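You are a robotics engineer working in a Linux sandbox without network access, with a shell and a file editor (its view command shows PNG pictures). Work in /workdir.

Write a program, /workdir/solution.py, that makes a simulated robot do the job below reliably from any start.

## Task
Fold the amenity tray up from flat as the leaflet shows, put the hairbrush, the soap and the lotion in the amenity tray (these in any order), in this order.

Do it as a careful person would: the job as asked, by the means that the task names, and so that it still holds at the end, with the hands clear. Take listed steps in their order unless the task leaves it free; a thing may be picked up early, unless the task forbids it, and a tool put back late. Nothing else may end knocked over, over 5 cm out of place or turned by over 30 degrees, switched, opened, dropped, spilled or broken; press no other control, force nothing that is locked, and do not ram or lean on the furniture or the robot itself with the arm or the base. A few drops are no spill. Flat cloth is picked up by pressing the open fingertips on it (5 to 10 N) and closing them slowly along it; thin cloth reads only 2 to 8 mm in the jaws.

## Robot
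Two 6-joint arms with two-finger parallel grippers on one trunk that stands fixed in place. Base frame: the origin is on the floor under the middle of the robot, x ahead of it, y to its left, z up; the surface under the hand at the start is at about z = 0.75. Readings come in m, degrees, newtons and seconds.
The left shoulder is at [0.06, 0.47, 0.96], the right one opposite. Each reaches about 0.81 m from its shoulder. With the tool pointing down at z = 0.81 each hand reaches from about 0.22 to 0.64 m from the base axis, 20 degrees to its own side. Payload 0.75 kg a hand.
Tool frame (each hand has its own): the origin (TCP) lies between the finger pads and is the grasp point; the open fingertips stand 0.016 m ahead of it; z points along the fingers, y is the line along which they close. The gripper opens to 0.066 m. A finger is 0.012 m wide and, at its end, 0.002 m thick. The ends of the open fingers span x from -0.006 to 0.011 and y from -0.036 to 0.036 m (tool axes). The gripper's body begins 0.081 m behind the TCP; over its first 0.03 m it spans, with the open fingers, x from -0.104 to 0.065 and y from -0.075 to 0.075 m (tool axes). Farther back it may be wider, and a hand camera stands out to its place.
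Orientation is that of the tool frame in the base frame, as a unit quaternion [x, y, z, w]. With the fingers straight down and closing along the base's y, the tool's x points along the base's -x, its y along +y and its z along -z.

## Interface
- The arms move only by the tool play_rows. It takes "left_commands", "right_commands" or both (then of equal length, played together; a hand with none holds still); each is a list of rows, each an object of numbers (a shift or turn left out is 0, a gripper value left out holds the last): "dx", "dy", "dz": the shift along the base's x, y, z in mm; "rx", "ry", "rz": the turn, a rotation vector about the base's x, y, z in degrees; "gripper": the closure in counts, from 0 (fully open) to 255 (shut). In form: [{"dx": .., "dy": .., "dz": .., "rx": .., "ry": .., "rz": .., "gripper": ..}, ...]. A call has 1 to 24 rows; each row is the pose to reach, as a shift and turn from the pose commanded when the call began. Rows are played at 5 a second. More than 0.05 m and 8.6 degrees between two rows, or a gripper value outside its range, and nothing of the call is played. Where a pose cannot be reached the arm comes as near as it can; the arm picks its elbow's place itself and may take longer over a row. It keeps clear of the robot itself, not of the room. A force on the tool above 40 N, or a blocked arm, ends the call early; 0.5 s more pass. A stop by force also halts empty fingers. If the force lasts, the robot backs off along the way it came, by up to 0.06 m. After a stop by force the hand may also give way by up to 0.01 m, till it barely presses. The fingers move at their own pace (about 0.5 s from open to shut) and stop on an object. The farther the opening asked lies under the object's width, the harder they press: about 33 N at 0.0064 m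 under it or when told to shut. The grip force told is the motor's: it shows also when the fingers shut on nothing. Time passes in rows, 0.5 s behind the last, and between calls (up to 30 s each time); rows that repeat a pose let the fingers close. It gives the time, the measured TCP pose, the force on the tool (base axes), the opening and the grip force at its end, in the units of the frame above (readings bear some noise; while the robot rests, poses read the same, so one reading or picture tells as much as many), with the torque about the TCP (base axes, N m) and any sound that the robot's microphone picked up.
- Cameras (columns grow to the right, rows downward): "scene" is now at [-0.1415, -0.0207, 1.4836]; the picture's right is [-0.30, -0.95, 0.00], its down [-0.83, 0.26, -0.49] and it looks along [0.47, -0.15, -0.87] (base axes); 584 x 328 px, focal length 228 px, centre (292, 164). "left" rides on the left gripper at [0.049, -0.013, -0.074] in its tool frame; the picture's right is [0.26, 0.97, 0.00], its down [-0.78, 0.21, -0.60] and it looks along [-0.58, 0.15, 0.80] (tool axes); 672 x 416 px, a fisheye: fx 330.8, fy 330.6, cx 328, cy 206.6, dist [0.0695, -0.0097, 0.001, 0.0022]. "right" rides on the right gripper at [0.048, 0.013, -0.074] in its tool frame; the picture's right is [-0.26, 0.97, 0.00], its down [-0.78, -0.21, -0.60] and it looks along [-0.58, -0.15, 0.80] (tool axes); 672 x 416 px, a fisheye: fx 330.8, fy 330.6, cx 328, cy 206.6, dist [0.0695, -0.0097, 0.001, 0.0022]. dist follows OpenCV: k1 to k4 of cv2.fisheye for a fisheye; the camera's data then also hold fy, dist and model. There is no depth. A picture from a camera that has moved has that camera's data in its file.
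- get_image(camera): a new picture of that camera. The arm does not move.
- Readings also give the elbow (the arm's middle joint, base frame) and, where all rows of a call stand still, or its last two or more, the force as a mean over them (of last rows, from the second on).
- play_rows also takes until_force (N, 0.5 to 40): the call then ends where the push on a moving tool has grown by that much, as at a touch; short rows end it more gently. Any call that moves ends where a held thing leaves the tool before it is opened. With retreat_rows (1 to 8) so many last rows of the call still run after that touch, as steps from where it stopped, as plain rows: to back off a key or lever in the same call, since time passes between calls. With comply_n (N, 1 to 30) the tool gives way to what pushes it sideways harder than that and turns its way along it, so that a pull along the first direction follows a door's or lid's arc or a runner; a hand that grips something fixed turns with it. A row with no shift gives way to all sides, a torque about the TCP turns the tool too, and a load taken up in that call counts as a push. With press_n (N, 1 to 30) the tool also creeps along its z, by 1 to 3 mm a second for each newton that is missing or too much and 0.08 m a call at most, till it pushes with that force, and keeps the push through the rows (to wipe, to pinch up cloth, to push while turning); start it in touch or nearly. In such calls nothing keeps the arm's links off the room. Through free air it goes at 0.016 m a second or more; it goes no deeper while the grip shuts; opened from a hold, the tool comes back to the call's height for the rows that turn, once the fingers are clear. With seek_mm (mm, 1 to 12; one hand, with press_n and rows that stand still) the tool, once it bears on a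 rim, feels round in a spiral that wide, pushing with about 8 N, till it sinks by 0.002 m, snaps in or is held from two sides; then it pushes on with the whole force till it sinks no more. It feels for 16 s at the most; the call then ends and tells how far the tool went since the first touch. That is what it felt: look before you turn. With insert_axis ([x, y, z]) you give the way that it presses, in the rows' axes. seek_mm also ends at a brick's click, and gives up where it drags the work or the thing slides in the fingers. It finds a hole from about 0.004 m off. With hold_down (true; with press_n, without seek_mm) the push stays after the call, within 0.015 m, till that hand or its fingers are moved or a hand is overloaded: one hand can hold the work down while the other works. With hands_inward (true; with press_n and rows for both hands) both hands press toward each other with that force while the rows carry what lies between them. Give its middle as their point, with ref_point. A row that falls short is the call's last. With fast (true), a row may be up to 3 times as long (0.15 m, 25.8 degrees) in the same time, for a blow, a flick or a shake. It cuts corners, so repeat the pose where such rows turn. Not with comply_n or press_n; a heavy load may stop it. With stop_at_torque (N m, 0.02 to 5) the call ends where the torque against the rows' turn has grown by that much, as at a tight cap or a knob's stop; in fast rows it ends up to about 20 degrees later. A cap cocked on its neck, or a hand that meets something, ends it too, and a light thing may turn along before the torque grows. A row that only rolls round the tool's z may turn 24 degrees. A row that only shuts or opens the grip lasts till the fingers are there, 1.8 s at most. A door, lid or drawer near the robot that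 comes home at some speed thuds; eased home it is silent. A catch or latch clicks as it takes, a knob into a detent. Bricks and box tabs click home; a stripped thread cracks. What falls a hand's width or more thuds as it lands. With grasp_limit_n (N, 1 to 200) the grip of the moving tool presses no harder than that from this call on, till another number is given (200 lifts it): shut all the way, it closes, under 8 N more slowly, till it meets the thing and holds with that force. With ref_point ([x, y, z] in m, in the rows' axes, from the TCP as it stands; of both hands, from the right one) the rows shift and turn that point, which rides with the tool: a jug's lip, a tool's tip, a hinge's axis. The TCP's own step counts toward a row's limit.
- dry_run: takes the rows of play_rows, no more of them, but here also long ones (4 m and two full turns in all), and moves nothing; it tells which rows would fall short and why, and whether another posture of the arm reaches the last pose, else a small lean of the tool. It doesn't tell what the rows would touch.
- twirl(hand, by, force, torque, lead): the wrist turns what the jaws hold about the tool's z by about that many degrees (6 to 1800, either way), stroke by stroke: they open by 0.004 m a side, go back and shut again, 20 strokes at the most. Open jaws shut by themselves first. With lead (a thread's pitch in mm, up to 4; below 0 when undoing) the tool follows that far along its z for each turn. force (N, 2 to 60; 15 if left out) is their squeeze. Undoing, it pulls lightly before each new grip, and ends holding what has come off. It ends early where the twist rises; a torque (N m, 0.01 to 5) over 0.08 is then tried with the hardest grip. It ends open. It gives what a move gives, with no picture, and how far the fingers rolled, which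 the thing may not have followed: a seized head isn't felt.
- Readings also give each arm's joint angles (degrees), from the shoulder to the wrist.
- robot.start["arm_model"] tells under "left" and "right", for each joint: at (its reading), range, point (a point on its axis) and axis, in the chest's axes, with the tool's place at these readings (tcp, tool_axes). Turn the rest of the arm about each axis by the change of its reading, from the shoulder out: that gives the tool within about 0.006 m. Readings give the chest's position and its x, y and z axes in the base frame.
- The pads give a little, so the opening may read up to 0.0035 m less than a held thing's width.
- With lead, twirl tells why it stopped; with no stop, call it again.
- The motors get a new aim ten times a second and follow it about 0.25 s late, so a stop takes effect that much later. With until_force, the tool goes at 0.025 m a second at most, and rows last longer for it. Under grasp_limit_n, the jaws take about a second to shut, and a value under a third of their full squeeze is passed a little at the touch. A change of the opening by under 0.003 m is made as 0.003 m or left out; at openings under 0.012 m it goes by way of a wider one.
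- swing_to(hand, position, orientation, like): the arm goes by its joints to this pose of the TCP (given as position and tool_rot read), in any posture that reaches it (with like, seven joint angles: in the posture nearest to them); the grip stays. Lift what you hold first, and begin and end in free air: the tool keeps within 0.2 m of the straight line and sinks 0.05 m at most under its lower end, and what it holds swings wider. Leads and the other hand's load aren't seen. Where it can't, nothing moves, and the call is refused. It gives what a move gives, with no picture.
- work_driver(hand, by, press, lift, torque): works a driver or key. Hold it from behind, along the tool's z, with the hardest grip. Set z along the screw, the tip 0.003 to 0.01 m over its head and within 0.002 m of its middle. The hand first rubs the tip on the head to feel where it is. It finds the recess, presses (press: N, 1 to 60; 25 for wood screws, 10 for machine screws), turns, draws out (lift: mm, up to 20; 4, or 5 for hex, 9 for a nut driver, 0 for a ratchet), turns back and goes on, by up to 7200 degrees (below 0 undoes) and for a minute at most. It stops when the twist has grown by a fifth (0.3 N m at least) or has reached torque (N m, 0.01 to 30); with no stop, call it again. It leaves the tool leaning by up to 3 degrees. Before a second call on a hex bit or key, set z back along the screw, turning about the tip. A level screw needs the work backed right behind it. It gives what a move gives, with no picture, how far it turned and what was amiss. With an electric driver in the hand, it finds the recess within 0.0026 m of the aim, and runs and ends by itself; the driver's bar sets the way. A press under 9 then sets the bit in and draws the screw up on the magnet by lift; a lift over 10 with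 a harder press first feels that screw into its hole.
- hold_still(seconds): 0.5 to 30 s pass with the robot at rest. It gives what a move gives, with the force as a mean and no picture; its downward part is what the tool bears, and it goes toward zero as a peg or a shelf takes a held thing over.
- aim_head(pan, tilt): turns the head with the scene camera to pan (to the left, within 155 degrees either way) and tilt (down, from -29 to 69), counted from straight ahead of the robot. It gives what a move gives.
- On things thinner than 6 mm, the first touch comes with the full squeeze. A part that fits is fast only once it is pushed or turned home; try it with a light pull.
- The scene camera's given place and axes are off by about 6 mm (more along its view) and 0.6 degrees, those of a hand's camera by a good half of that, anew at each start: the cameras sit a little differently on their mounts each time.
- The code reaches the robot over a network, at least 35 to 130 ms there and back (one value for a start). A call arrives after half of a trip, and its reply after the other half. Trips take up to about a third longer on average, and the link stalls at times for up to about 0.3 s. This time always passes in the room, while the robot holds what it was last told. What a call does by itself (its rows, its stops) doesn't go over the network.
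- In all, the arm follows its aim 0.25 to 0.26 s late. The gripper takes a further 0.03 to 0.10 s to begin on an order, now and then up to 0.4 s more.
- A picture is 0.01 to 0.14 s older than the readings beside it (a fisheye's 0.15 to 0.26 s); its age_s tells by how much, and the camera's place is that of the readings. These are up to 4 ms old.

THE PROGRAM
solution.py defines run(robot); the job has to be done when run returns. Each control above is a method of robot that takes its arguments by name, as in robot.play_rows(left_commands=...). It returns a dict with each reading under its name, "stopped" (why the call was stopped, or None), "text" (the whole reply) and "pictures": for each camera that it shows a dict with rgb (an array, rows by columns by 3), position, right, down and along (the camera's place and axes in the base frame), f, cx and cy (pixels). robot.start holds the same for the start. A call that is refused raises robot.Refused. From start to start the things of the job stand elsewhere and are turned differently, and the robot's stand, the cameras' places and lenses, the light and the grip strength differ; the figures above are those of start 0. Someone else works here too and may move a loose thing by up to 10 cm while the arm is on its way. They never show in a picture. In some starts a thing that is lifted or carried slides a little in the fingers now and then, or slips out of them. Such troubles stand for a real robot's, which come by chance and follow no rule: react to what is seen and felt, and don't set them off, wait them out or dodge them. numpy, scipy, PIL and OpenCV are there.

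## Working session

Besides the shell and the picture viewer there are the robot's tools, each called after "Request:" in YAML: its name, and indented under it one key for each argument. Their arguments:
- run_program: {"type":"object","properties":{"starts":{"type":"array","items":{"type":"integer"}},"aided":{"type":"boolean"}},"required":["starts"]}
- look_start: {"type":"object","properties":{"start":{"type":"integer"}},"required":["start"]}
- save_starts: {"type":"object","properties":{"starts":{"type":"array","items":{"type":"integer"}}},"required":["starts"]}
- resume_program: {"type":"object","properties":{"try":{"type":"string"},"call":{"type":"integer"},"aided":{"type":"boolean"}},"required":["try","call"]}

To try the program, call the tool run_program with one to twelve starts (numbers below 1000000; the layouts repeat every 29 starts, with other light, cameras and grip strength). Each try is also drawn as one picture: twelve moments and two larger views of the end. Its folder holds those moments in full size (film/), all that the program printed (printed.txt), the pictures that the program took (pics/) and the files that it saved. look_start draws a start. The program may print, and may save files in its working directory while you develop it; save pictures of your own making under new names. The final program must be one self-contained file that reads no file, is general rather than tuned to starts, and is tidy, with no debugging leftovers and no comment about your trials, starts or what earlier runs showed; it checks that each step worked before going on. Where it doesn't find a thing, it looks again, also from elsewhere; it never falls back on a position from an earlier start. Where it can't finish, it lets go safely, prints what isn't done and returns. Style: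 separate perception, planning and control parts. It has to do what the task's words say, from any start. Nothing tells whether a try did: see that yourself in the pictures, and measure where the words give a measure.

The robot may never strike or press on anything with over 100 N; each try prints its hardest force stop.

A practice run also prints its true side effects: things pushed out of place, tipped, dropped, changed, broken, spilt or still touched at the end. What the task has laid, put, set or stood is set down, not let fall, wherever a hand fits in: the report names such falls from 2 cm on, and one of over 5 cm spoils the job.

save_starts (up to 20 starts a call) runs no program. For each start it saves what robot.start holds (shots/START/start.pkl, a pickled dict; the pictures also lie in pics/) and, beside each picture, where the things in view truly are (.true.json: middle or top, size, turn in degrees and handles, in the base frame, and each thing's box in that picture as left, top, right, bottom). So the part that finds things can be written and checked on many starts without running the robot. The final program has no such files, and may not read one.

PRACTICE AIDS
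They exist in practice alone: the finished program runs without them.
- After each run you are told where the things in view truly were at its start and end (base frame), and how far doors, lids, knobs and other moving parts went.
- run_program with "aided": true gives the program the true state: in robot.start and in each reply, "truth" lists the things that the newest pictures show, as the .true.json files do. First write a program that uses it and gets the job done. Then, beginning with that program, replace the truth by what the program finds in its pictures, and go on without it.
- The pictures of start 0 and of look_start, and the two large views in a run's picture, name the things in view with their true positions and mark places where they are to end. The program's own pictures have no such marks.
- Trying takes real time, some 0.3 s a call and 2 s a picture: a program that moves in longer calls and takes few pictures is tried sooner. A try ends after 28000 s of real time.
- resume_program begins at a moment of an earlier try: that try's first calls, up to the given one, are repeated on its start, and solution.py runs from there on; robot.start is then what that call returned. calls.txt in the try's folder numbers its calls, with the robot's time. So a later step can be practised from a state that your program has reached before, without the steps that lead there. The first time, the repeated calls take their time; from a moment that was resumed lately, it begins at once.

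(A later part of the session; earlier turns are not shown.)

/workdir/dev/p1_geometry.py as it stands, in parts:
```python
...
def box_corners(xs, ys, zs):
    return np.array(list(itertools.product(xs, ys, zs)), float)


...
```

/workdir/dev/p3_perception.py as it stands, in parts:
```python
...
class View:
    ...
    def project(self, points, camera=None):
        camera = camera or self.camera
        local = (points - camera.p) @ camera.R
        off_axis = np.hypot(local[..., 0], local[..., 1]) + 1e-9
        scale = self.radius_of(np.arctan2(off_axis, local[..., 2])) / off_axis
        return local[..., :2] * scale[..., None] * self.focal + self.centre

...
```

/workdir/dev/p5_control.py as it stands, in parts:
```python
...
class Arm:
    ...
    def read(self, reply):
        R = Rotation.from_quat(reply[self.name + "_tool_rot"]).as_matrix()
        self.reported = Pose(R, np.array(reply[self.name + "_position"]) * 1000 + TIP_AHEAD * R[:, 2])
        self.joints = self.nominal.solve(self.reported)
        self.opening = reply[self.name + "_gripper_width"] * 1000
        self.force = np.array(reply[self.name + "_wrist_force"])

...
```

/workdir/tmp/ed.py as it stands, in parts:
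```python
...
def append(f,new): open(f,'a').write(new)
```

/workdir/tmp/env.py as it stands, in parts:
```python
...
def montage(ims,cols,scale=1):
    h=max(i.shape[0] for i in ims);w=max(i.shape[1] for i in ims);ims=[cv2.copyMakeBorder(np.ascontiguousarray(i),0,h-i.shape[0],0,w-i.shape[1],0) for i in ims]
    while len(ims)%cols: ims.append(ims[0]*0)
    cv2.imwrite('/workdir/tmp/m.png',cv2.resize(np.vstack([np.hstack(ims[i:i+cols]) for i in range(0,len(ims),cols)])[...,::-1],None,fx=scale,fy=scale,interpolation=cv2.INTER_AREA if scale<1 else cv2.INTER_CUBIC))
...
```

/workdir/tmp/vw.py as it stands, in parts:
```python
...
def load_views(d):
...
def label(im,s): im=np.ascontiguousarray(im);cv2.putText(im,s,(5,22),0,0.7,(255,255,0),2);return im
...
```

```bash
cd /workdir; sed -n '400,404p' runs/083_start85/calls.txt | cut -c1-300; python3 - <<'E'
exec(open('/workdir/tmp/env.py').read())
Vs=pickle.load(open('/workdir/runs/083_start85/views.pkl','rb'))
for v in Vs:
    if 'truth' in v and v['n'] in (84,514): print(v['truth'].get('folding leaflet'))
print([(v['n'],v['cam'][0]) for v in Vs if 'truth' in v and 80<v['n']<520])
E
grep -v "stroke at\|^  #" runs/083_start85/log.txt | sed -n '1,50p' | cut -c1-150
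```

```text
400 930.2 s get_image
401 934.6 s play_rows
402 935.7 s hold_still
403 935.9 s get_image
404 938.4 s play_rows
{'name': 'folding leaflet', 'centre': [0.519, -0.264, 0.883], 'size': [0.42, 0.193, 0.265], 'yaw': -88.0, 'tilt': 0, 'foot_top_z': [0.75, 1.015]}
{'name': 'folding leaflet', 'centre': [0.524, -0.27, 0.883], 'size': [0.42, 0.193, 0.265], 'yaw': -88.0, 'tilt': 0, 'foot_top_z': [0.75, 1.015]}
[(81, 'r'), (84, 's'), (87, 'l'), (94, 'l'), (97, 'l'), (100, 'l'), (111, 'l'), (114, 'l'), (117, 'l'), (120, 'l'), (131, 'l'), (134, 'l'), (137, 'l'), (140, 'l'), (151, 'l'), (154, 'l'), (157, 'l'), (160, 'l'), (167, 'l'), (170, 'l'), (173, 'l'), (184, 'l'), (187, 'l'), (190, 'l'), (193, 'l'), (204, 'l'), (207, 'l'), (210, 'l'), (213, 'l'), (226, 'l'), (229, 'l'), (232, 'l'), (235, 'l'), (242, 'l'), (245, 'l'), (248, 'l'), (260, 'l'), (263, 'l'), (266, 'l'), (269, 'l'), (281, 'l'), (284, 'l'), (287, 'l'), (290, 'l'), (301, 'l'), (304, 'l'), (307, 'l'), (310, 'l'), (318, 'l'), (321, 'l'), (324, 'l'), (327, 'l'), (338, 'l'), (341, 'l'), (348, 'l'), (353, 'l'), (364, 'l'), (400, 'l'), (403, 'l'), (406, 'l'), (409, 'l'), (419, 'l'), (422, 'l'), (425, 'l'), (428, 'l'), (439, 'l'), (442, 'l'), (447, 'l'), (452, 'l'), (463, 'l'), (498, 'l'), (501, 'l'), (504, 'l'), (507, 'l'), (510, 'l'), (514, 'r'), (517, 'r')]
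no fit 24 0.000 0.000 0.000
no fit 44 0.000 0.000 0.000
gauge [-2.1  0.  -0.7]
head err [-3.8  7.6  0. ] front 214.5
left [ 0.8  0.   0.4 -1.1 -0.6  4.2] [-3.5  1.1 -0.8 -0.3  0.4  0. ]
right [-1.8  0.4 -0.9  2.9  4.1 -0.6] [-6.2 -0.5  6.5 -0.1 -0.2 -0.2]
#81 item lotion 1.000 0.000 0.000 err [-0.3 -0.3  1.2] 0.0 at [ 272.9 -176.5  795. ]
#97 sight 0.000 0.000 err [ 0.8 -0.6] -0.0 T [354.6 124.4 -68.2] W 0,0 |  W 0,0
drag [20]  #97 tip -12,-77,125 e 0,-1,-1 F -5,-1,-1 w 66.0/66 G 0  W 0,0 slid -1,1 
#117 sight 0.000 0.000 err [ 0.9 -0.3] 0.0 T [351.8 123.4 -68.0] W 8,0 |  W 7,0
#137 sight 0.000 0.000 err [-0.  -0.5] -0.0 T [354.5 123.4 -67.9] W 8,13 |  W 8,13
#157 sight 0.000 0.000 err [ 0.4 -0.7] 0.0 T [342.3 120.4 -67.9] W 29,13 |  W 28,13
#170 sight 0.000 0.000 err [ 0.2 -0.3] -0.1 T [351.8 129.5 -67.4] W 29,13 |  W 28,13
drag [20]  #170 tip -14,-74,126 e 0,-1,0 F -4,-1,-1 w 66.0/66 G 0  W 29,13 slid -0,0 
#190 sight 0.000 0.000 err [ 0.5 -0.3] 0.0 T [360.0 132.5 -66.6] W 29,34 |  W 28,34
#210 sight 0.000 0.000 err [ 0.3 -0.7] -0.0 T [354.3 131.0 -66.4] W 32,34 |  W 31,35
#232 sight 0.000 0.000 err [ 0.2 -0.1] -0.0 T [336.6 120.9 -66.0] W 70,34 |  W 70,34
#245 sight 0.000 0.000 err [-0.2 -0.2] 0.0 T [349.8 150.9 -65.4] W 70,33 |  W 70,34
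drag [20]  #245 tip -13,-77,126 e 0,-0,0 F -4,-1,0 w 66.0/66 G 0  W 70,33 slid 0,0 
#266 sight 0.000 0.000 err [-0.1 -0.5] -0.0 T [356.1 152.1 -64.8] W 70,66 |  W 68,67
#287 sight 0.000 0.000 err [-0.6 -0.3] 0.0 T [361.8 153.9 -65.4] W 70,86 +(e nan,-4 o 0,nan,nan) -(e 0,-4 o 0,-0,-0) |  W 70,86 +(e -0,-4 o 0,0,0) -(e
#307 sight 0.000 0.000 err [-0.7 -0. ] 0.0 T [354.6 150.3 -65.3] W 89,86 +(e -14,-4 o 0,nan,nan) -(e -14,-4 o 0,0,-0) |  W 90,86 +(e -13,-4 o 0,0,0) -
WALLS
#315 carried tray
#324 sight 0.000 0.000 err [-0.  -0.5] 0.0 T [395.4 142.7 80.0] W 86,89 +(e -4,-14 o 0,0,-0) -(e -4,nan o 0,0,nan) |  W 86,90 +(e -4,-14 o 0,0,0) -(e 
#341 sight 0.000 0.000 err [-0.9  0.1] 0.1 T [394.8 141.2 79.9] W 86,89 +(e -4,-14 o -0,nan,nan) -(e -4,-14 o 0,0,0) |  W 86,90 +(e -4,-14 o 0,0,10) -
hold_down []  #350 tip 127,61,100 e 1,2,1 F -1,-1,-0 w 66.0/66 G 0  W 86,89 +(e -4,nan o 0,0,9) slid 1,-0 
  holder [-37.8   2.4   2. ] lean 30 F [ 1.4 -0.7 16. ]
fold_ear [1]  #361 tip 92,29,98 e -0,0,-1 F 0,0,-2 w 24.8/25 G 0  W 86,89 +(e 83,-14 o 0,0,nan) slid 1,-1 
fold_ear [-1]  #372 tip 95,-29,97 e 3,-1,-2 F 0,0,-3 w 24.8/25 G 0  W 86,87 +(e 83,86 o 0,0,nan) slid 3,-0 
raise_flap []  #379 tip 181,2,125 e 0,2,-1 F 0,0,-2 w 49.9/50 G 0  W 85,87 +(e nan,86 o 52,54,12) slid 3,-0 
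roll_flap []  #385 tip 97,-2,16 e 3,-2,4 F 3,4,5 w 8.3/0 G 31  W 87,87 +(e 90,90 o 90,80,100) slid 2,-0 
seat_flap []  #385 tip 97,-2,16 e 3,-2,4 F 3,4,5 w 8.3/0 G 31  W 87,87 +(e 90,90 o 90,80,100) slid 2,-0 
press_ridge []  #396 tip 94,1,92 e 1,1,0 F 0,0,-2 w 56.4/56 G 0  W 88,88 +(e 90,90 o 89,92,87) slid 2,-0 
#406 sight 0.000 0.014 0.000 err [ 0.4 -1.2] -0.1 T [394.1 141.4 79.6] W 88,88 +(e 90,90 o 89,92,87) -(e -4,nan o 0,0,nan) |  W 86,90 +(e 90,90 o 89,9
END1
#415 carried tray
#425 sight 0.000 0.000 err [-0.8 -0.5] 0.2 T [393.0 128.1 80.4] W 90,88 +(e -14,-4 o 0,0,0) -(e 90,nan o 89,92,87) |  W 90,89 +(e -13,-4 o 0,0,0) -(e 
#442 sight 0.000 0.000 err [-0.4 -0.6] 0.2 T [393.8 126.8 80.0] W 90,88 +(e -14,-4 o -0,nan,nan) -(e 90,90 o 89,92,87) |  W 90,89 +(e -13,-4 o 0,0,10)
hold_down []  #449 tip 126,60,98 e -0,1,-0 F -1,-2,-1 w 65.8/66 G 0  W 90,88 +(e -14,nan o 0,0,10) slid 2,0 
  holder [-18.6  20.    1.2] lean 35 F [ 0.9  0.7 15.7]
fold_ear [1]  #460 tip 93,29,97 e 1,1,-2 F 1,0,-3 w 24.8/25 G 0  W 88,88 +(e 82,-4 o 0,0,nan) slid 1,1 
fold_ear [-1]  #471 tip 96,-29,98 e 3,-0,-1 F 1,-0,-1 w 24.8/25 G 0  W 88,88 +(e 82,85 o 0,0,nan) slid 3,-1 
raise_flap []  #478 tip 181,1,125 e -0,1,-1 F 0,1,-2 w 49.9/50 G 0  W 88,88 +(e 85,85 o nan,54,13) slid 3,-1 
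roll_flap []  #484 tip 97,-2,16 e 3,-2,4 F 4,5,8 w 8.3/0 G 30  W 89,89 +(e 90,90 o 90,80,101) slid 2,-1 
seat_flap []  #484 tip 97,-2,16 e 3,-2,4 F 4,5,8 w 8.3/0 G 30  W 89,89 +(e 90,90 o 90,80,101) slid 2,-1 
press_ridge []  #494 tip 94,-0,91 e 1,-0,-1 F 0,0,-2 w 56.4/56 G 0  W 89,89 +(e 90,90 o 89,92,88) slid 3,0 
#504 sight 0.000 0.000 0.000 err [-1.2 -0.2] -0.1 T [392.9 128.7 78.6] W 89,89 +(e 90,90 o 89,92,88) -(e 90,nan o 89,92,88) |  W 90,89 +(e 90,90 o 88,
FOLDED
#510 sight 0.000 err [-0.2  0.3] -0.1 T [392.9 128.7 78.7] W 89,89 +(e 90,nan o 89,92,88) -(e 90,90 o 89,92,88) |  W 90,89 +(e 90,90 o 90,90,90) -(e 9
```

```bash
cd /workdir; cat dev/p5_control.py
```

```text
# ======================================================================================
# Control
# ======================================================================================

ROW_KEYS = ("dx", "dy", "dz", "rx", "ry", "rz")
MAX_ROWS = 24
FULL_GRIP = 200
TIP_TO_TCP = Pose(p=(0, 0, -TIP_AHEAD))


class Arm:
    """One arm's state, and the commands that take it to true poses in spite of sag and friction."""

    def __init__(self, name, start):
        self.name = name
        chest = np.round(start["chest position"], 3)
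        self.nominal = self.chain = Chain.from_model(start["arm_model"][name], chest)
        self.read(start)
        self.nominal_mount = self.mount = self.reported.inverse() @ reported_camera(start["pictures"][name])
        self.commanded = self.reported
        self.aim = Waypoint(self.pose, self.opening)
        self.accepted = self.commanded, self.aim
        self.slack = np.zeros(6)
        self.adrift = True
        self.table_colours = []

    def read(self, reply):
        R = Rotation.from_quat(reply[self.name + "_tool_rot"]).as_matrix()
        self.reported = Pose(R, np.array(reply[self.name + "_position"]) * 1000 + TIP_AHEAD * R[:, 2])
        self.joints = self.nominal.solve(self.reported)
        self.opening = reply[self.name + "_gripper_width"] * 1000
        self.force = np.array(reply[self.name + "_wrist_force"])

    @property
    def pose(self):
        return self.chain.pose(self.joints)

    def command_for(self, waypoint):
        """The pose to command for the next waypoint, which becomes the arm's aim."""
        joints = self.chain.solve(waypoint.pose)
        self.slack = np.clip(self.slack + (joints - self.chain.solve(self.aim.pose)) / 0.04, -1, 1)
        self.aim = waypoint
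        gravity, per_newton = self.nominal.loads(joints, Y * waypoint.aside)
        pushing = per_newton @ waypoint.push
        friction = (FRICTION + FRICTION_PER_NM * np.abs(gravity - pushing)) * self.slack
        return self.nominal.pose(joints - SAG_PER_NM * gravity + GIVE_PER_NM * pushing + friction)

    def recalibrate(self, chain, mount):
        self.aim = replace(self.aim, pose=chain.pose(self.chain.solve(self.aim.pose)))
        self.chain, self.mount = chain, mount

    def lose_track(self):
        """After a call that ended early the robot takes the measured pose for the commanded one."""
        self.commanded = self.reported
        self.aim = Waypoint(self.pose, self.opening)

    def rows_for(self, waypoints):
        origin = self.commanded @ TIP_TO_TCP
        rows = []
        for waypoint in waypoints:
            self.commanded = self.command_for(waypoint)
            row = dict(zip(ROW_KEYS, map(float, origin.step_to(self.commanded @ TIP_TO_TCP))))
            row["gripper"] = int(round(255 * np.clip(1 - waypoint.opening / FULL_OPENING, 0, 1)))
            rows.append(row)
        return rows

    def steps_along(self, waypoints, stride):
        """Waypoints no farther apart than the stride, from the present aim on."""
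        steps, last = [], self.aim
        for goal in waypoints:
            goal = replace(goal, opening=last.opening if goal.opening is None else goal.opening)
            way = last.pose.step_to(goal.pose)
            length = np.linalg.norm(way[:3]) + 1.3 * np.linalg.norm(goal.push - last.push)
            swing = np.abs(self.chain.solve(goal.pose) - self.chain.solve(last.pose)).max()
            count = int(np.ceil(max(length / stride, np.linalg.norm(way[3:]) / min(6.0, stride), min(swing, 160) / 9, 1)))
            for share in np.arange(1, count + 1) / count:
                steps.append(Waypoint(last.pose.nudged(way * share), last.opening + share * (goal.opening - last.opening),
                                      last.push + share * (goal.push - last.push), goal.aside))
            last = goal
        return steps


class Rig:
    """The robot's arms, cameras and microphone."""

    def __init__(self, robot):
        self.robot = robot
        self.left, self.right = self.arms = [Arm(name, robot.start) for name in ("left", "right")]
        self.reply = robot.start
        self.heard_click = False
        self.head_error = np.zeros(3)

    def call(self, control, **arguments):
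        """Calls a control; raises a setback if that ends early."""
        try:
            self.reply = getattr(self.robot, control)(**arguments)
        except self.robot.Refused as refusal:
            for arm in self.arms:
                arm.commanded, arm.aim = arm.accepted
            raise Setback(f"the robot refused a move ({refusal})") from refusal
        text = self.reply["text"]
        self.heard_click |= bool(re.search("heard.*click", text))
        stop = self.reply["stopped"] or ("out of reach" if "out of reach" in text else "")
        for arm in self.arms:
            arm.read(self.reply)
            if stop and (arm.name + "_commands" in arguments or f"({arm.name} hand)" in text):
                arm.lose_track()
            arm.adrift |= bool(stop)
            arm.accepted = arm.commanded, arm.aim
        if "left the tool" in stop:
            raise Slip(int((re.findall(r"row (\d+)", stop) or [MAX_ROWS])[0]))
        if stop:
            raise Setback(f"a move was stopped ({stop})")

    def wait(self, seconds):
        self.call("hold_still", seconds=seconds)

    def anchor_commands(self, arm):
        """Repeats the present pose as an absolute command, from which the following rows are counted."""
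        arm.commanded = arm.command_for(Waypoint(arm.pose, arm.aim.opening))
        tcp = arm.commanded @ TIP_TO_TCP
        self.call("swing_to", hand=arm.name, position=(tcp.p / 1000).tolist(),
                  orientation=Rotation.from_matrix(tcp.R).as_quat().tolist(),
                  like=list(self.reply[arm.name + "_joint angles"]))
        arm.adrift = False

    def move(self, arm, *waypoints, stride=20.0, laden=False, margin=0.0, **options):
        """Follows the waypoints with at most stride between two rows.

        Card that gives way under the fingers ends a call just as a slip does; unless the hand is laden, it goes on.
        """
        steps, slips = arm.steps_along(waypoints, stride), 0
        if not all(arm.chain.reaches(step.pose, margin) for step in steps[len(steps) // 4:]):
            raise Setback(f"the {arm.name} arm cannot follow the path")
        while steps:
            batch, steps = steps[:MAX_ROWS], steps[MAX_ROWS:]
            try:
                self.call("play_rows", **{arm.name + "_commands": arm.rows_for(batch)}, **options)
            except Slip as slip:
                slips += 1
                if laden or slips > 4:
                    raise
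                steps = arm.steps_along(batch[min(slip.row, len(batch)) - 1:], 20.0) + steps

    def grip(self, arm, opening, rows=2, **options):
        arm.aim = replace(arm.aim, opening=opening)
        self.move(arm, *[arm.aim] * rows, **options)

    def ease(self, arm, press):
        """Takes the squeeze off the fingers and, at the same moment, most of the push off the hand."""
        arm.aim = replace(arm.aim, push=unit(arm.aim.push) * press)
        self.grip(arm, min(FULL_OPENING, arm.opening + 1.5), rows=1, grasp_limit_n=FULL_GRIP)

    def fly(self, arm, pose, opening, obstacles):
        """Goes to a pose through free air."""
        if arm.adrift:
            self.anchor_commands(arm)
        other, = (other for other in self.arms if other is not arm)
        obstacles = np.vstack([obstacles, hand_skin(other.pose, other.opening)])
        self.move(arm, *plan_flight(arm.chain, arm.aim.pose, pose, opening, obstacles), stride=30.0)

    def back_off(self, arm):
        """Takes the force off a hand, lets go and draws the hand out of whatever it is in."""
        self.move(arm, Waypoint(arm.pose, arm.opening), stride=12.0, margin=-10.0)
        self.grip(arm, min(FULL_OPENING, arm.opening + 14), margin=-10.0, grasp_limit_n=FULL_GRIP)
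        self.move(arm, *plan_retreat(arm.chain, arm.aim.pose), stride=12.0, margin=-10.0)

    def look(self, arm):
        self.wait(0.5)
        picture = self.robot.get_image(camera=arm.name)["pictures"][arm.name]
        view = View(picture, arm.pose @ arm.mount)
        arm.table_colours.append(view.table)
        view.compare_table(arm.table_colours)
        view.hide([arm.pose(piece) for piece in finger_pieces(arm.opening)], 3)
        return view

    def aim_head(self, pan, tilt):
        self.call("aim_head", pan=pan, tilt=tilt)

    def look_with_head(self):
        self.wait(0.5)
        picture = self.robot.get_image(camera="scene")["pictures"]["scene"]
        return View(picture, reported_camera(picture).shifted(-self.head_error))
```

```bash
cd /workdir; cat > tmp/plat.py <<'E'
__name__='x';exec(open('/workdir/tmp/vw.py').read())
V,F=load_views('/workdir/runs/083_start85')
ims=[]
for n in [n for n in V if 511<n<537 and V[n].cam=='right'][:5]+[84]:
    v=V[n];im=cv2.convertScaleAbs(v.rgb,alpha=2.0)
    for (x,z),col in (((190,830),(255,0,0)),((175,830),(0,255,0)),((190,790),(255,255,0))):
        P=v.G(box_corners([x],np.arange(-500,100,8),[z]))
        for q in v.project(P):
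            if np.all(np.isfinite(q)) and np.abs(q).max()<2000: cv2.circle(im,tuple(map(int,q)),1,col,-1)
    print(n,v.camera.p);ims.append(label(im,str(n)))
montage(ims,2,0.9)
E
python3 tmp/plat.py
```

```text
514 [ 262.3 -200.4  951.9]
517 [ 332.9 -337.   960.3]
520 [ 164.5 -231.1  953.9]
523 [ 255.6 -356.6  962. ]
526 [ 178.1 -151.6  981.5]
84 [-127.8   -7.5 1490.8]
```

View /workdir/tmp/m.png

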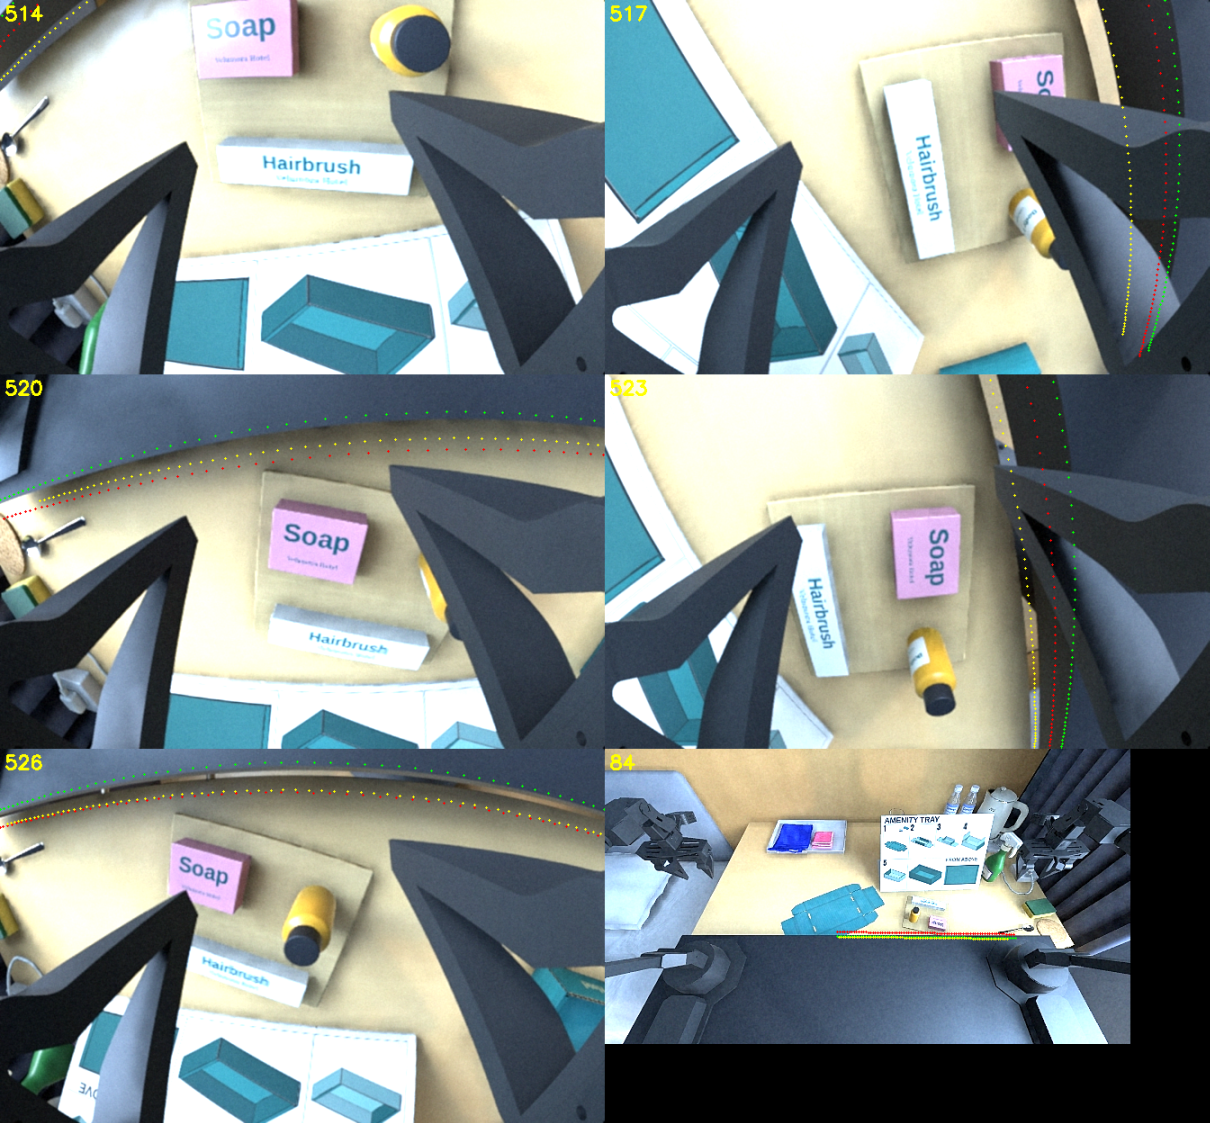

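```bash
cd /workdir; sed -n 314,348p dev/p4_planning.py; cat dev/e5.py
```

```text
# ---- Closing the end at the tray's +x; all waypoints are in the tray's frame -------------

def ear_grip(side, angle, opening=0.0):
    up, inward = vec(0, side * cosd(89), sind(89)), vec(0, -side * sind(89), cosd(89))
    along = X * cosd(angle) + inward * sind(angle)
    point = vec(EAR_HINGE, side * WALL_HINGE, CARD / 2) + 22 * up + 31 * along
    return Waypoint(tool_at(point, side * along * sind(10) - up * cosd(10), -side * along), opening)


def ear_swing(side, start, end):
    return [ear_grip(side, angle) for angle in np.linspace(start, end, int(abs(end - start) / 5.5) + 2)[1:]]


def astride(x, z, lean, span, squeeze=0.0, push=(0, 0), outer=False):
    """Both fingers in the tray's middle plane; x and z are those of the inner fingertip, or of the outer one."""
    middle = vec(x, 0, z) + vec(cosd(lean), 0, -sind(lean)) * (-span if outer else span) / 2
    return Waypoint(tool_at(middle, leaning(X, lean), Y), max(0.0, span - squeeze), vec(push[0], 0, push[1]))


def raising_pass():
    """The outer finger slides under the end's flap, stands it up and breaks the crease at its top."""
    def finger(x, z, lean, push=(0, 0)):
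        return astride(x, z, lean, 50, push=push, outer=True)

    approach = [finger(215, 75, 55), finger(215, 10, 55)]
    slide = [finger(212, 2.5, 55), finger(190, 2.5, 55)]
    lift = [finger(OUTER_HINGE + r * cosd(a), 1.5 + r * sind(a), lean, (-sind(a), cosd(a)))
            for a, r, lean in ((12, 88, 55), (28, 78, 52), (45, 71, 48), (65, 68, 42), (88, 68, 36))]
    bend = [finger(OUTER_HINGE - 19.3 * sind(a), 49.5 + 19.3 * cosd(a), 32, (-4.7 * cosd(a), -4.7 * sind(a)))
            for a in (15, 35, 55, 75, 95)]
    leave = [finger(86, 64, 32), finger(105, 72, 35), finger(135, 66, 40), finger(160, 55, 40),
             finger(200, 70, 40), finger(200, 110, 40)]
    return approach, slide, lift, bend, leave

def experiment(robot):
    job=resumed(robot);trace(job);lk=job.lookout;rig=job.rig;f=job.folder
    f.begin_end()
    def see(): lk.sight_tray({('inner',1):(0,70)})
    def lift(grip): f.stroke(FLAP_JAW, 0.0, lambda anchor, tilt: FLAP_JAW.profile(anchor, 0.0, tilt, 31, 0), grip)
    try:
        see();VERBOSE[0]=3;lift(11.);VERBOSE[0]=0;see()
        lift(14.);see();lift(9.);see();lift(17.);see()
        p=lambda z,n=0:Waypoint(tool_at(vec(186,0,z),-Z,-X),20.,-n*Z)
        lk.hover(f.worker,p(80));f.follow([p(30)]);f.follow([p(3),p(3,10)],stride=4);detail(f);rig.wait(10);f.follow([p(3),p(80)]);f.expect({('inner',1):0.});see()
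        lift(11.);see();f.expect({('inner',1):8.})
        f.close_end();say('END1')
    finally: job.finish();say('FINAL',show(true_tray(TRUTH)))
```

```bash
cd /workdir; cat dev/p2_tray.py | sed -n 1,110p; grep -v "^  #" runs/083_start75/log.txt | sed -n '/WALLS/,$p' | head -32 | cut -c1-190
```

```text
# ======================================================================================
# Models of the tray and the toiletries
# ======================================================================================
# The tray's frame lies on the table under the middle of its floor, with x along its length.

CARD = 3.0
WALL_HINGE, WALL_EDGE = 59.0, 107.2
EAR_HINGE, EAR_EDGE = 95.0, 150.3
OUTER_HINGE, TOP_HINGE, INNER_HINGE, INNER_EDGE = 98.3, 146.3, 153.2, 199.8
WALL_WIDTH, FLAP_WIDTH = WALL_EDGE - WALL_HINGE, INNER_EDGE - TOP_HINGE
RIM_HEIGHT = 52.0
INSIDE = vec(90.0, 57.5)


@dataclass
class Panel:
    parent: object
    hinge: np.ndarray
    outward: np.ndarray
    outline: np.ndarray


def blank_panels():
    """The panels of the flat blank, each after the one that it hangs on."""
    def mirrored(half):
        return np.array(half + [(x, -y) for x, y in half[::-1]])

    def hinge(x, y):
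        return vec(x, y, CARD / 2)

    wall = np.array([(-EAR_HINGE, WALL_HINGE), (-EAR_HINGE, WALL_EDGE),
                     (EAR_HINGE, WALL_EDGE), (EAR_HINGE, WALL_HINGE)])
    ear = np.array([(EAR_HINGE, 63), (EAR_HINGE, 105.2), (125.1, 103.3),
                    (EAR_EDGE, 89.3), (EAR_EDGE, 67), (144, 63)])
    outer = mirrored([(OUTER_HINGE, 60.3), (142, 60.3), (TOP_HINGE, 56.7)])
    top = mirrored([(TOP_HINGE, 56.7), (INNER_HINGE, 56.3)])
    inner = mirrored([(INNER_HINGE, 56.3), (INNER_EDGE, 53.4)])
    panels = {"floor": Panel(None, None, None, mirrored([(-OUTER_HINGE, WALL_HINGE), (OUTER_HINGE, WALL_HINGE)]))}
    for side in SIDES:
        panels["wall", side] = Panel("floor", hinge(0, side * WALL_HINGE), side * Y, wall * (1, side))
        for end in SIDES:
            panels["ear", end, side] = Panel(("wall", side), hinge(end * EAR_HINGE, 0), end * X, ear * (end, side))
    for end in SIDES:
        panels["outer", end] = Panel("floor", hinge(end * OUTER_HINGE, 0), end * X, outer * (end, 1))
        panels["top", end] = Panel(("outer", end), hinge(end * TOP_HINGE, 0), end * X, top * (end, 1))
        panels["inner", end] = Panel(("top", end), hinge(end * INNER_HINGE, 0), end * X, inner * (end, 1))
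    return panels


PANELS = blank_panels()
CREASES = list(PANELS)[1:]


def rim_samples():
    """Points along the flat blank's cut edges, the edges' outward normals and the faces' normals."""
    samples = []
    for panel in PANELS.values():
        middle = panel.outline.mean(axis=0)
        for a, b in zip(panel.outline, np.roll(panel.outline, -1, axis=0)):
            length, along = np.linalg.norm(b - a), unit(b - a)
            normal = vec(-along[1], along[0])
            normal *= np.sign(normal @ (a - middle))
            for x, y in a + np.arange(4, length - 3.5, 3.0)[:, None] * along:
                if not (abs(x) > INNER_EDGE - 1 and 17 < abs(y) < 46):
                    samples += [(x, y, 0, *normal, 0, -1), (x, y, CARD, *normal, 0, 1)]
    table = np.array(samples)
    return table[:, :3], table[:, 3:6], table[:, 6:] * Z


RIM_PLACE, RIM_OUTWARD, RIM_FACE = rim_samples()
PRISMS = {name: np.array([(x, y, z) for z in (0, CARD) for x, y in panel.outline]) for name, panel in PANELS.items()}
BORDERS = {name: points_along(np.array([(x, y, CARD / 2) for x, y in panel.outline]), 5)
           for name, panel in PANELS.items()}


@dataclass
class Tray:
    """Where the tray lies and how far each crease is folded."""
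    pose: Pose
    folds: dict = field(default_factory=lambda: dict.fromkeys(CREASES, 0.0))
    name = "amenity tray"
    colours = ("teal",)
    radius = 210.0

    def panel_poses(self):
        poses = {"floor": self.pose}
        for name in CREASES:
            panel = PANELS[name]
            axis = vec(panel.outward[1], -panel.outward[0], 0)
            poses[name] = poses[panel.parent] @ Pose.about(panel.hinge, axis * self.folds[name])
        return poses

    def solids(self):
        return [pose(PRISMS[name]) for name, pose in self.panel_poses().items()]

    def skin(self, without=()):
        """Points along the panels' borders."""
        return np.vstack([pose(BORDERS[name]) for name, pose in self.panel_poses().items() if name not in without])

    def at(self, pose):
        return Tray(pose, self.folds)

    def with_folds(self, changes):
        return Tray(self.pose, {**self.folds, **changes})

    def varied(self, step, folds):
        return Tray(self.pose.nudged(step), {name: angle + folds.get(name, 0) for name, angle in self.folds.items()})

    def reversed(self):
        """The same tray with its frame turned half round."""
WALLS
#325 stroke at [146.3   0. ] 0.0 from 0.0 to 0.0
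#331 sight 0.000 0.001 err [-0.3 -1.2] -0.2 T [363.6 137.5 65.5] W 89,93 +(e -14,-35 o -0,0,nan) -(e -14,-35 o 0,-0,-0) |  W 87,96 +(e -21,-33 o 0,0,0) -(e 0,-33 o 0,0,0)
#342 stroke at [146.3   0. ] 0.0 from 0.0 to 0.0
#348 sight 0.000 0.002 err [ 0.2 -1.8] -0.3 T [358.5 130.9 64.5] W 89,93 +(e -14,-35 o -0,0,nan) -(e -14,-35 o 0,-0,-0) |  W 87,96 +(e -21,-33 o 0,0,0) -(e 0,-33 o 0,0,0)
#359 stroke at [146.3   0. ] 0.0 from 0.0 to 0.0
#365 sight 0.000 0.002 err [ 0.6 -1.3] -0.4 T [358.4 129.1 64.2] W 89,93 +(e -14,-35 o -0,1,nan) -(e -14,-35 o 0,-0,-0) |  W 87,96 +(e -21,-33 o 0,0,0) -(e 0,-33 o 0,0,0)
#376 stroke at [146.3   0. ] 0.0 from 0.0 to 0.0
#382 sight 0.001 0.002 err [ 0.5 -1.3] -0.4 T [354.4 121.9 63.8] W 89,93 +(e -14,-34 o -0,0,nan) -(e -14,-34 o 0,0,-0) |  W 87,96 +(e -21,-33 o 0,0,0) -(e 0,-33 o 0,0,0)
#382 !! close_end the end's flap does not come up
#391 sight 0.000 err [ 0.3 -0.4] -0.0 T [354.4 121.9 63.9] W 89,93 +(e -14,-34 o -0,0,27) -(e -14,-34 o 0,0,nan) |  W 89,95 +(e -14,-35 o 0,17,11) -(e 0,-33 o 0,0,0)
hold_down []  #398 tip 126,58,99 e -0,-2,0 F 0,2,0 w 65.9/66 G 0  W 89,93 +(e -14,nan o 0,0,27) slid 2,0 
  holder [-37.8  -2.4   2. ] lean 30 F [ 0.2 -1.2 13.7]
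fold_ear [1]  #409 tip 93,29,96 e 1,0,-3 F -1,-1,-2 w 25.0/25 G 0  W 88,93 +(e 82,nan o 0,0,27) slid 2,1 
fold_ear [-1]  #421 tip 93,-29,99 e 1,-1,-0 F 1,-0,-2 w 25.0/25 G 0  W 88,86 +(e 82,86 o 0,0,nan) slid 1,2 
raise_flap []  #428 tip 180,-2,126 e -1,-2,0 F 0,-1,-2 w 49.9/50 G 0  W 86,86 +(e nan,86 o 43,2,68) slid 2,2 
#435 !! roll_flap the fingers did not close on the three layers of the end wall
#435 !! close_end the fingers did not close on the three layers of the end wall
backed off left
backed off right
#452 sight 0.000 0.006 0.000 err [ 0.1 -0.5] 0.2 T [350.5 122.8 64.5] W 89,87 +(e 85,86 o 44,0,73) -(e -14,-34 o 0,0,nan) |  W 89,89 +(e 24,86 o 38,51,25) -(e 0,-33 o 0,0,0)
hold_down []  #458 tip 125,57,99 e -1,-2,0 F 0,1,0 w 65.9/66 G 0  W 89,87 +(e 85,86 o 44,0,73) slid 1,1 
  holder [-37.8  -2.4   2. ] lean 30 F [ 0.3  2.3 13.8]
#466 !! roll_flap the fingers did not close on the three layers of the end wall
#466 !! close_end the fingers did not close on the three layers of the end wall
backed off left
backed off right
#482 sight 0.000 0.001 err [-0.5 -1. ] 0.2 T [351.2 124.0 64.3] W 87,87 +(e 83,86 o 44,1,73) -(e -14,-34 o 0,0,nan) |  W 86,89 +(e 41,87 o 38,45,33) -(e 0,-33 o 0,0,0)
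hold_down []  #488 tip 125,58,100 e -1,-1,2 F -0,1,1 w 65.9/66 G 0  W 87,87 +(e 83,nan o 44,1,73) slid 2,1 
  holder [-37.8  -2.4   2. ] lean 30 F [-1.4 -3.6 19. ]
#496 !! roll_flap the fingers did not close on the three layers of the end wall
#496 !! close_end the fingers did not close on the three layers of the end wall
```

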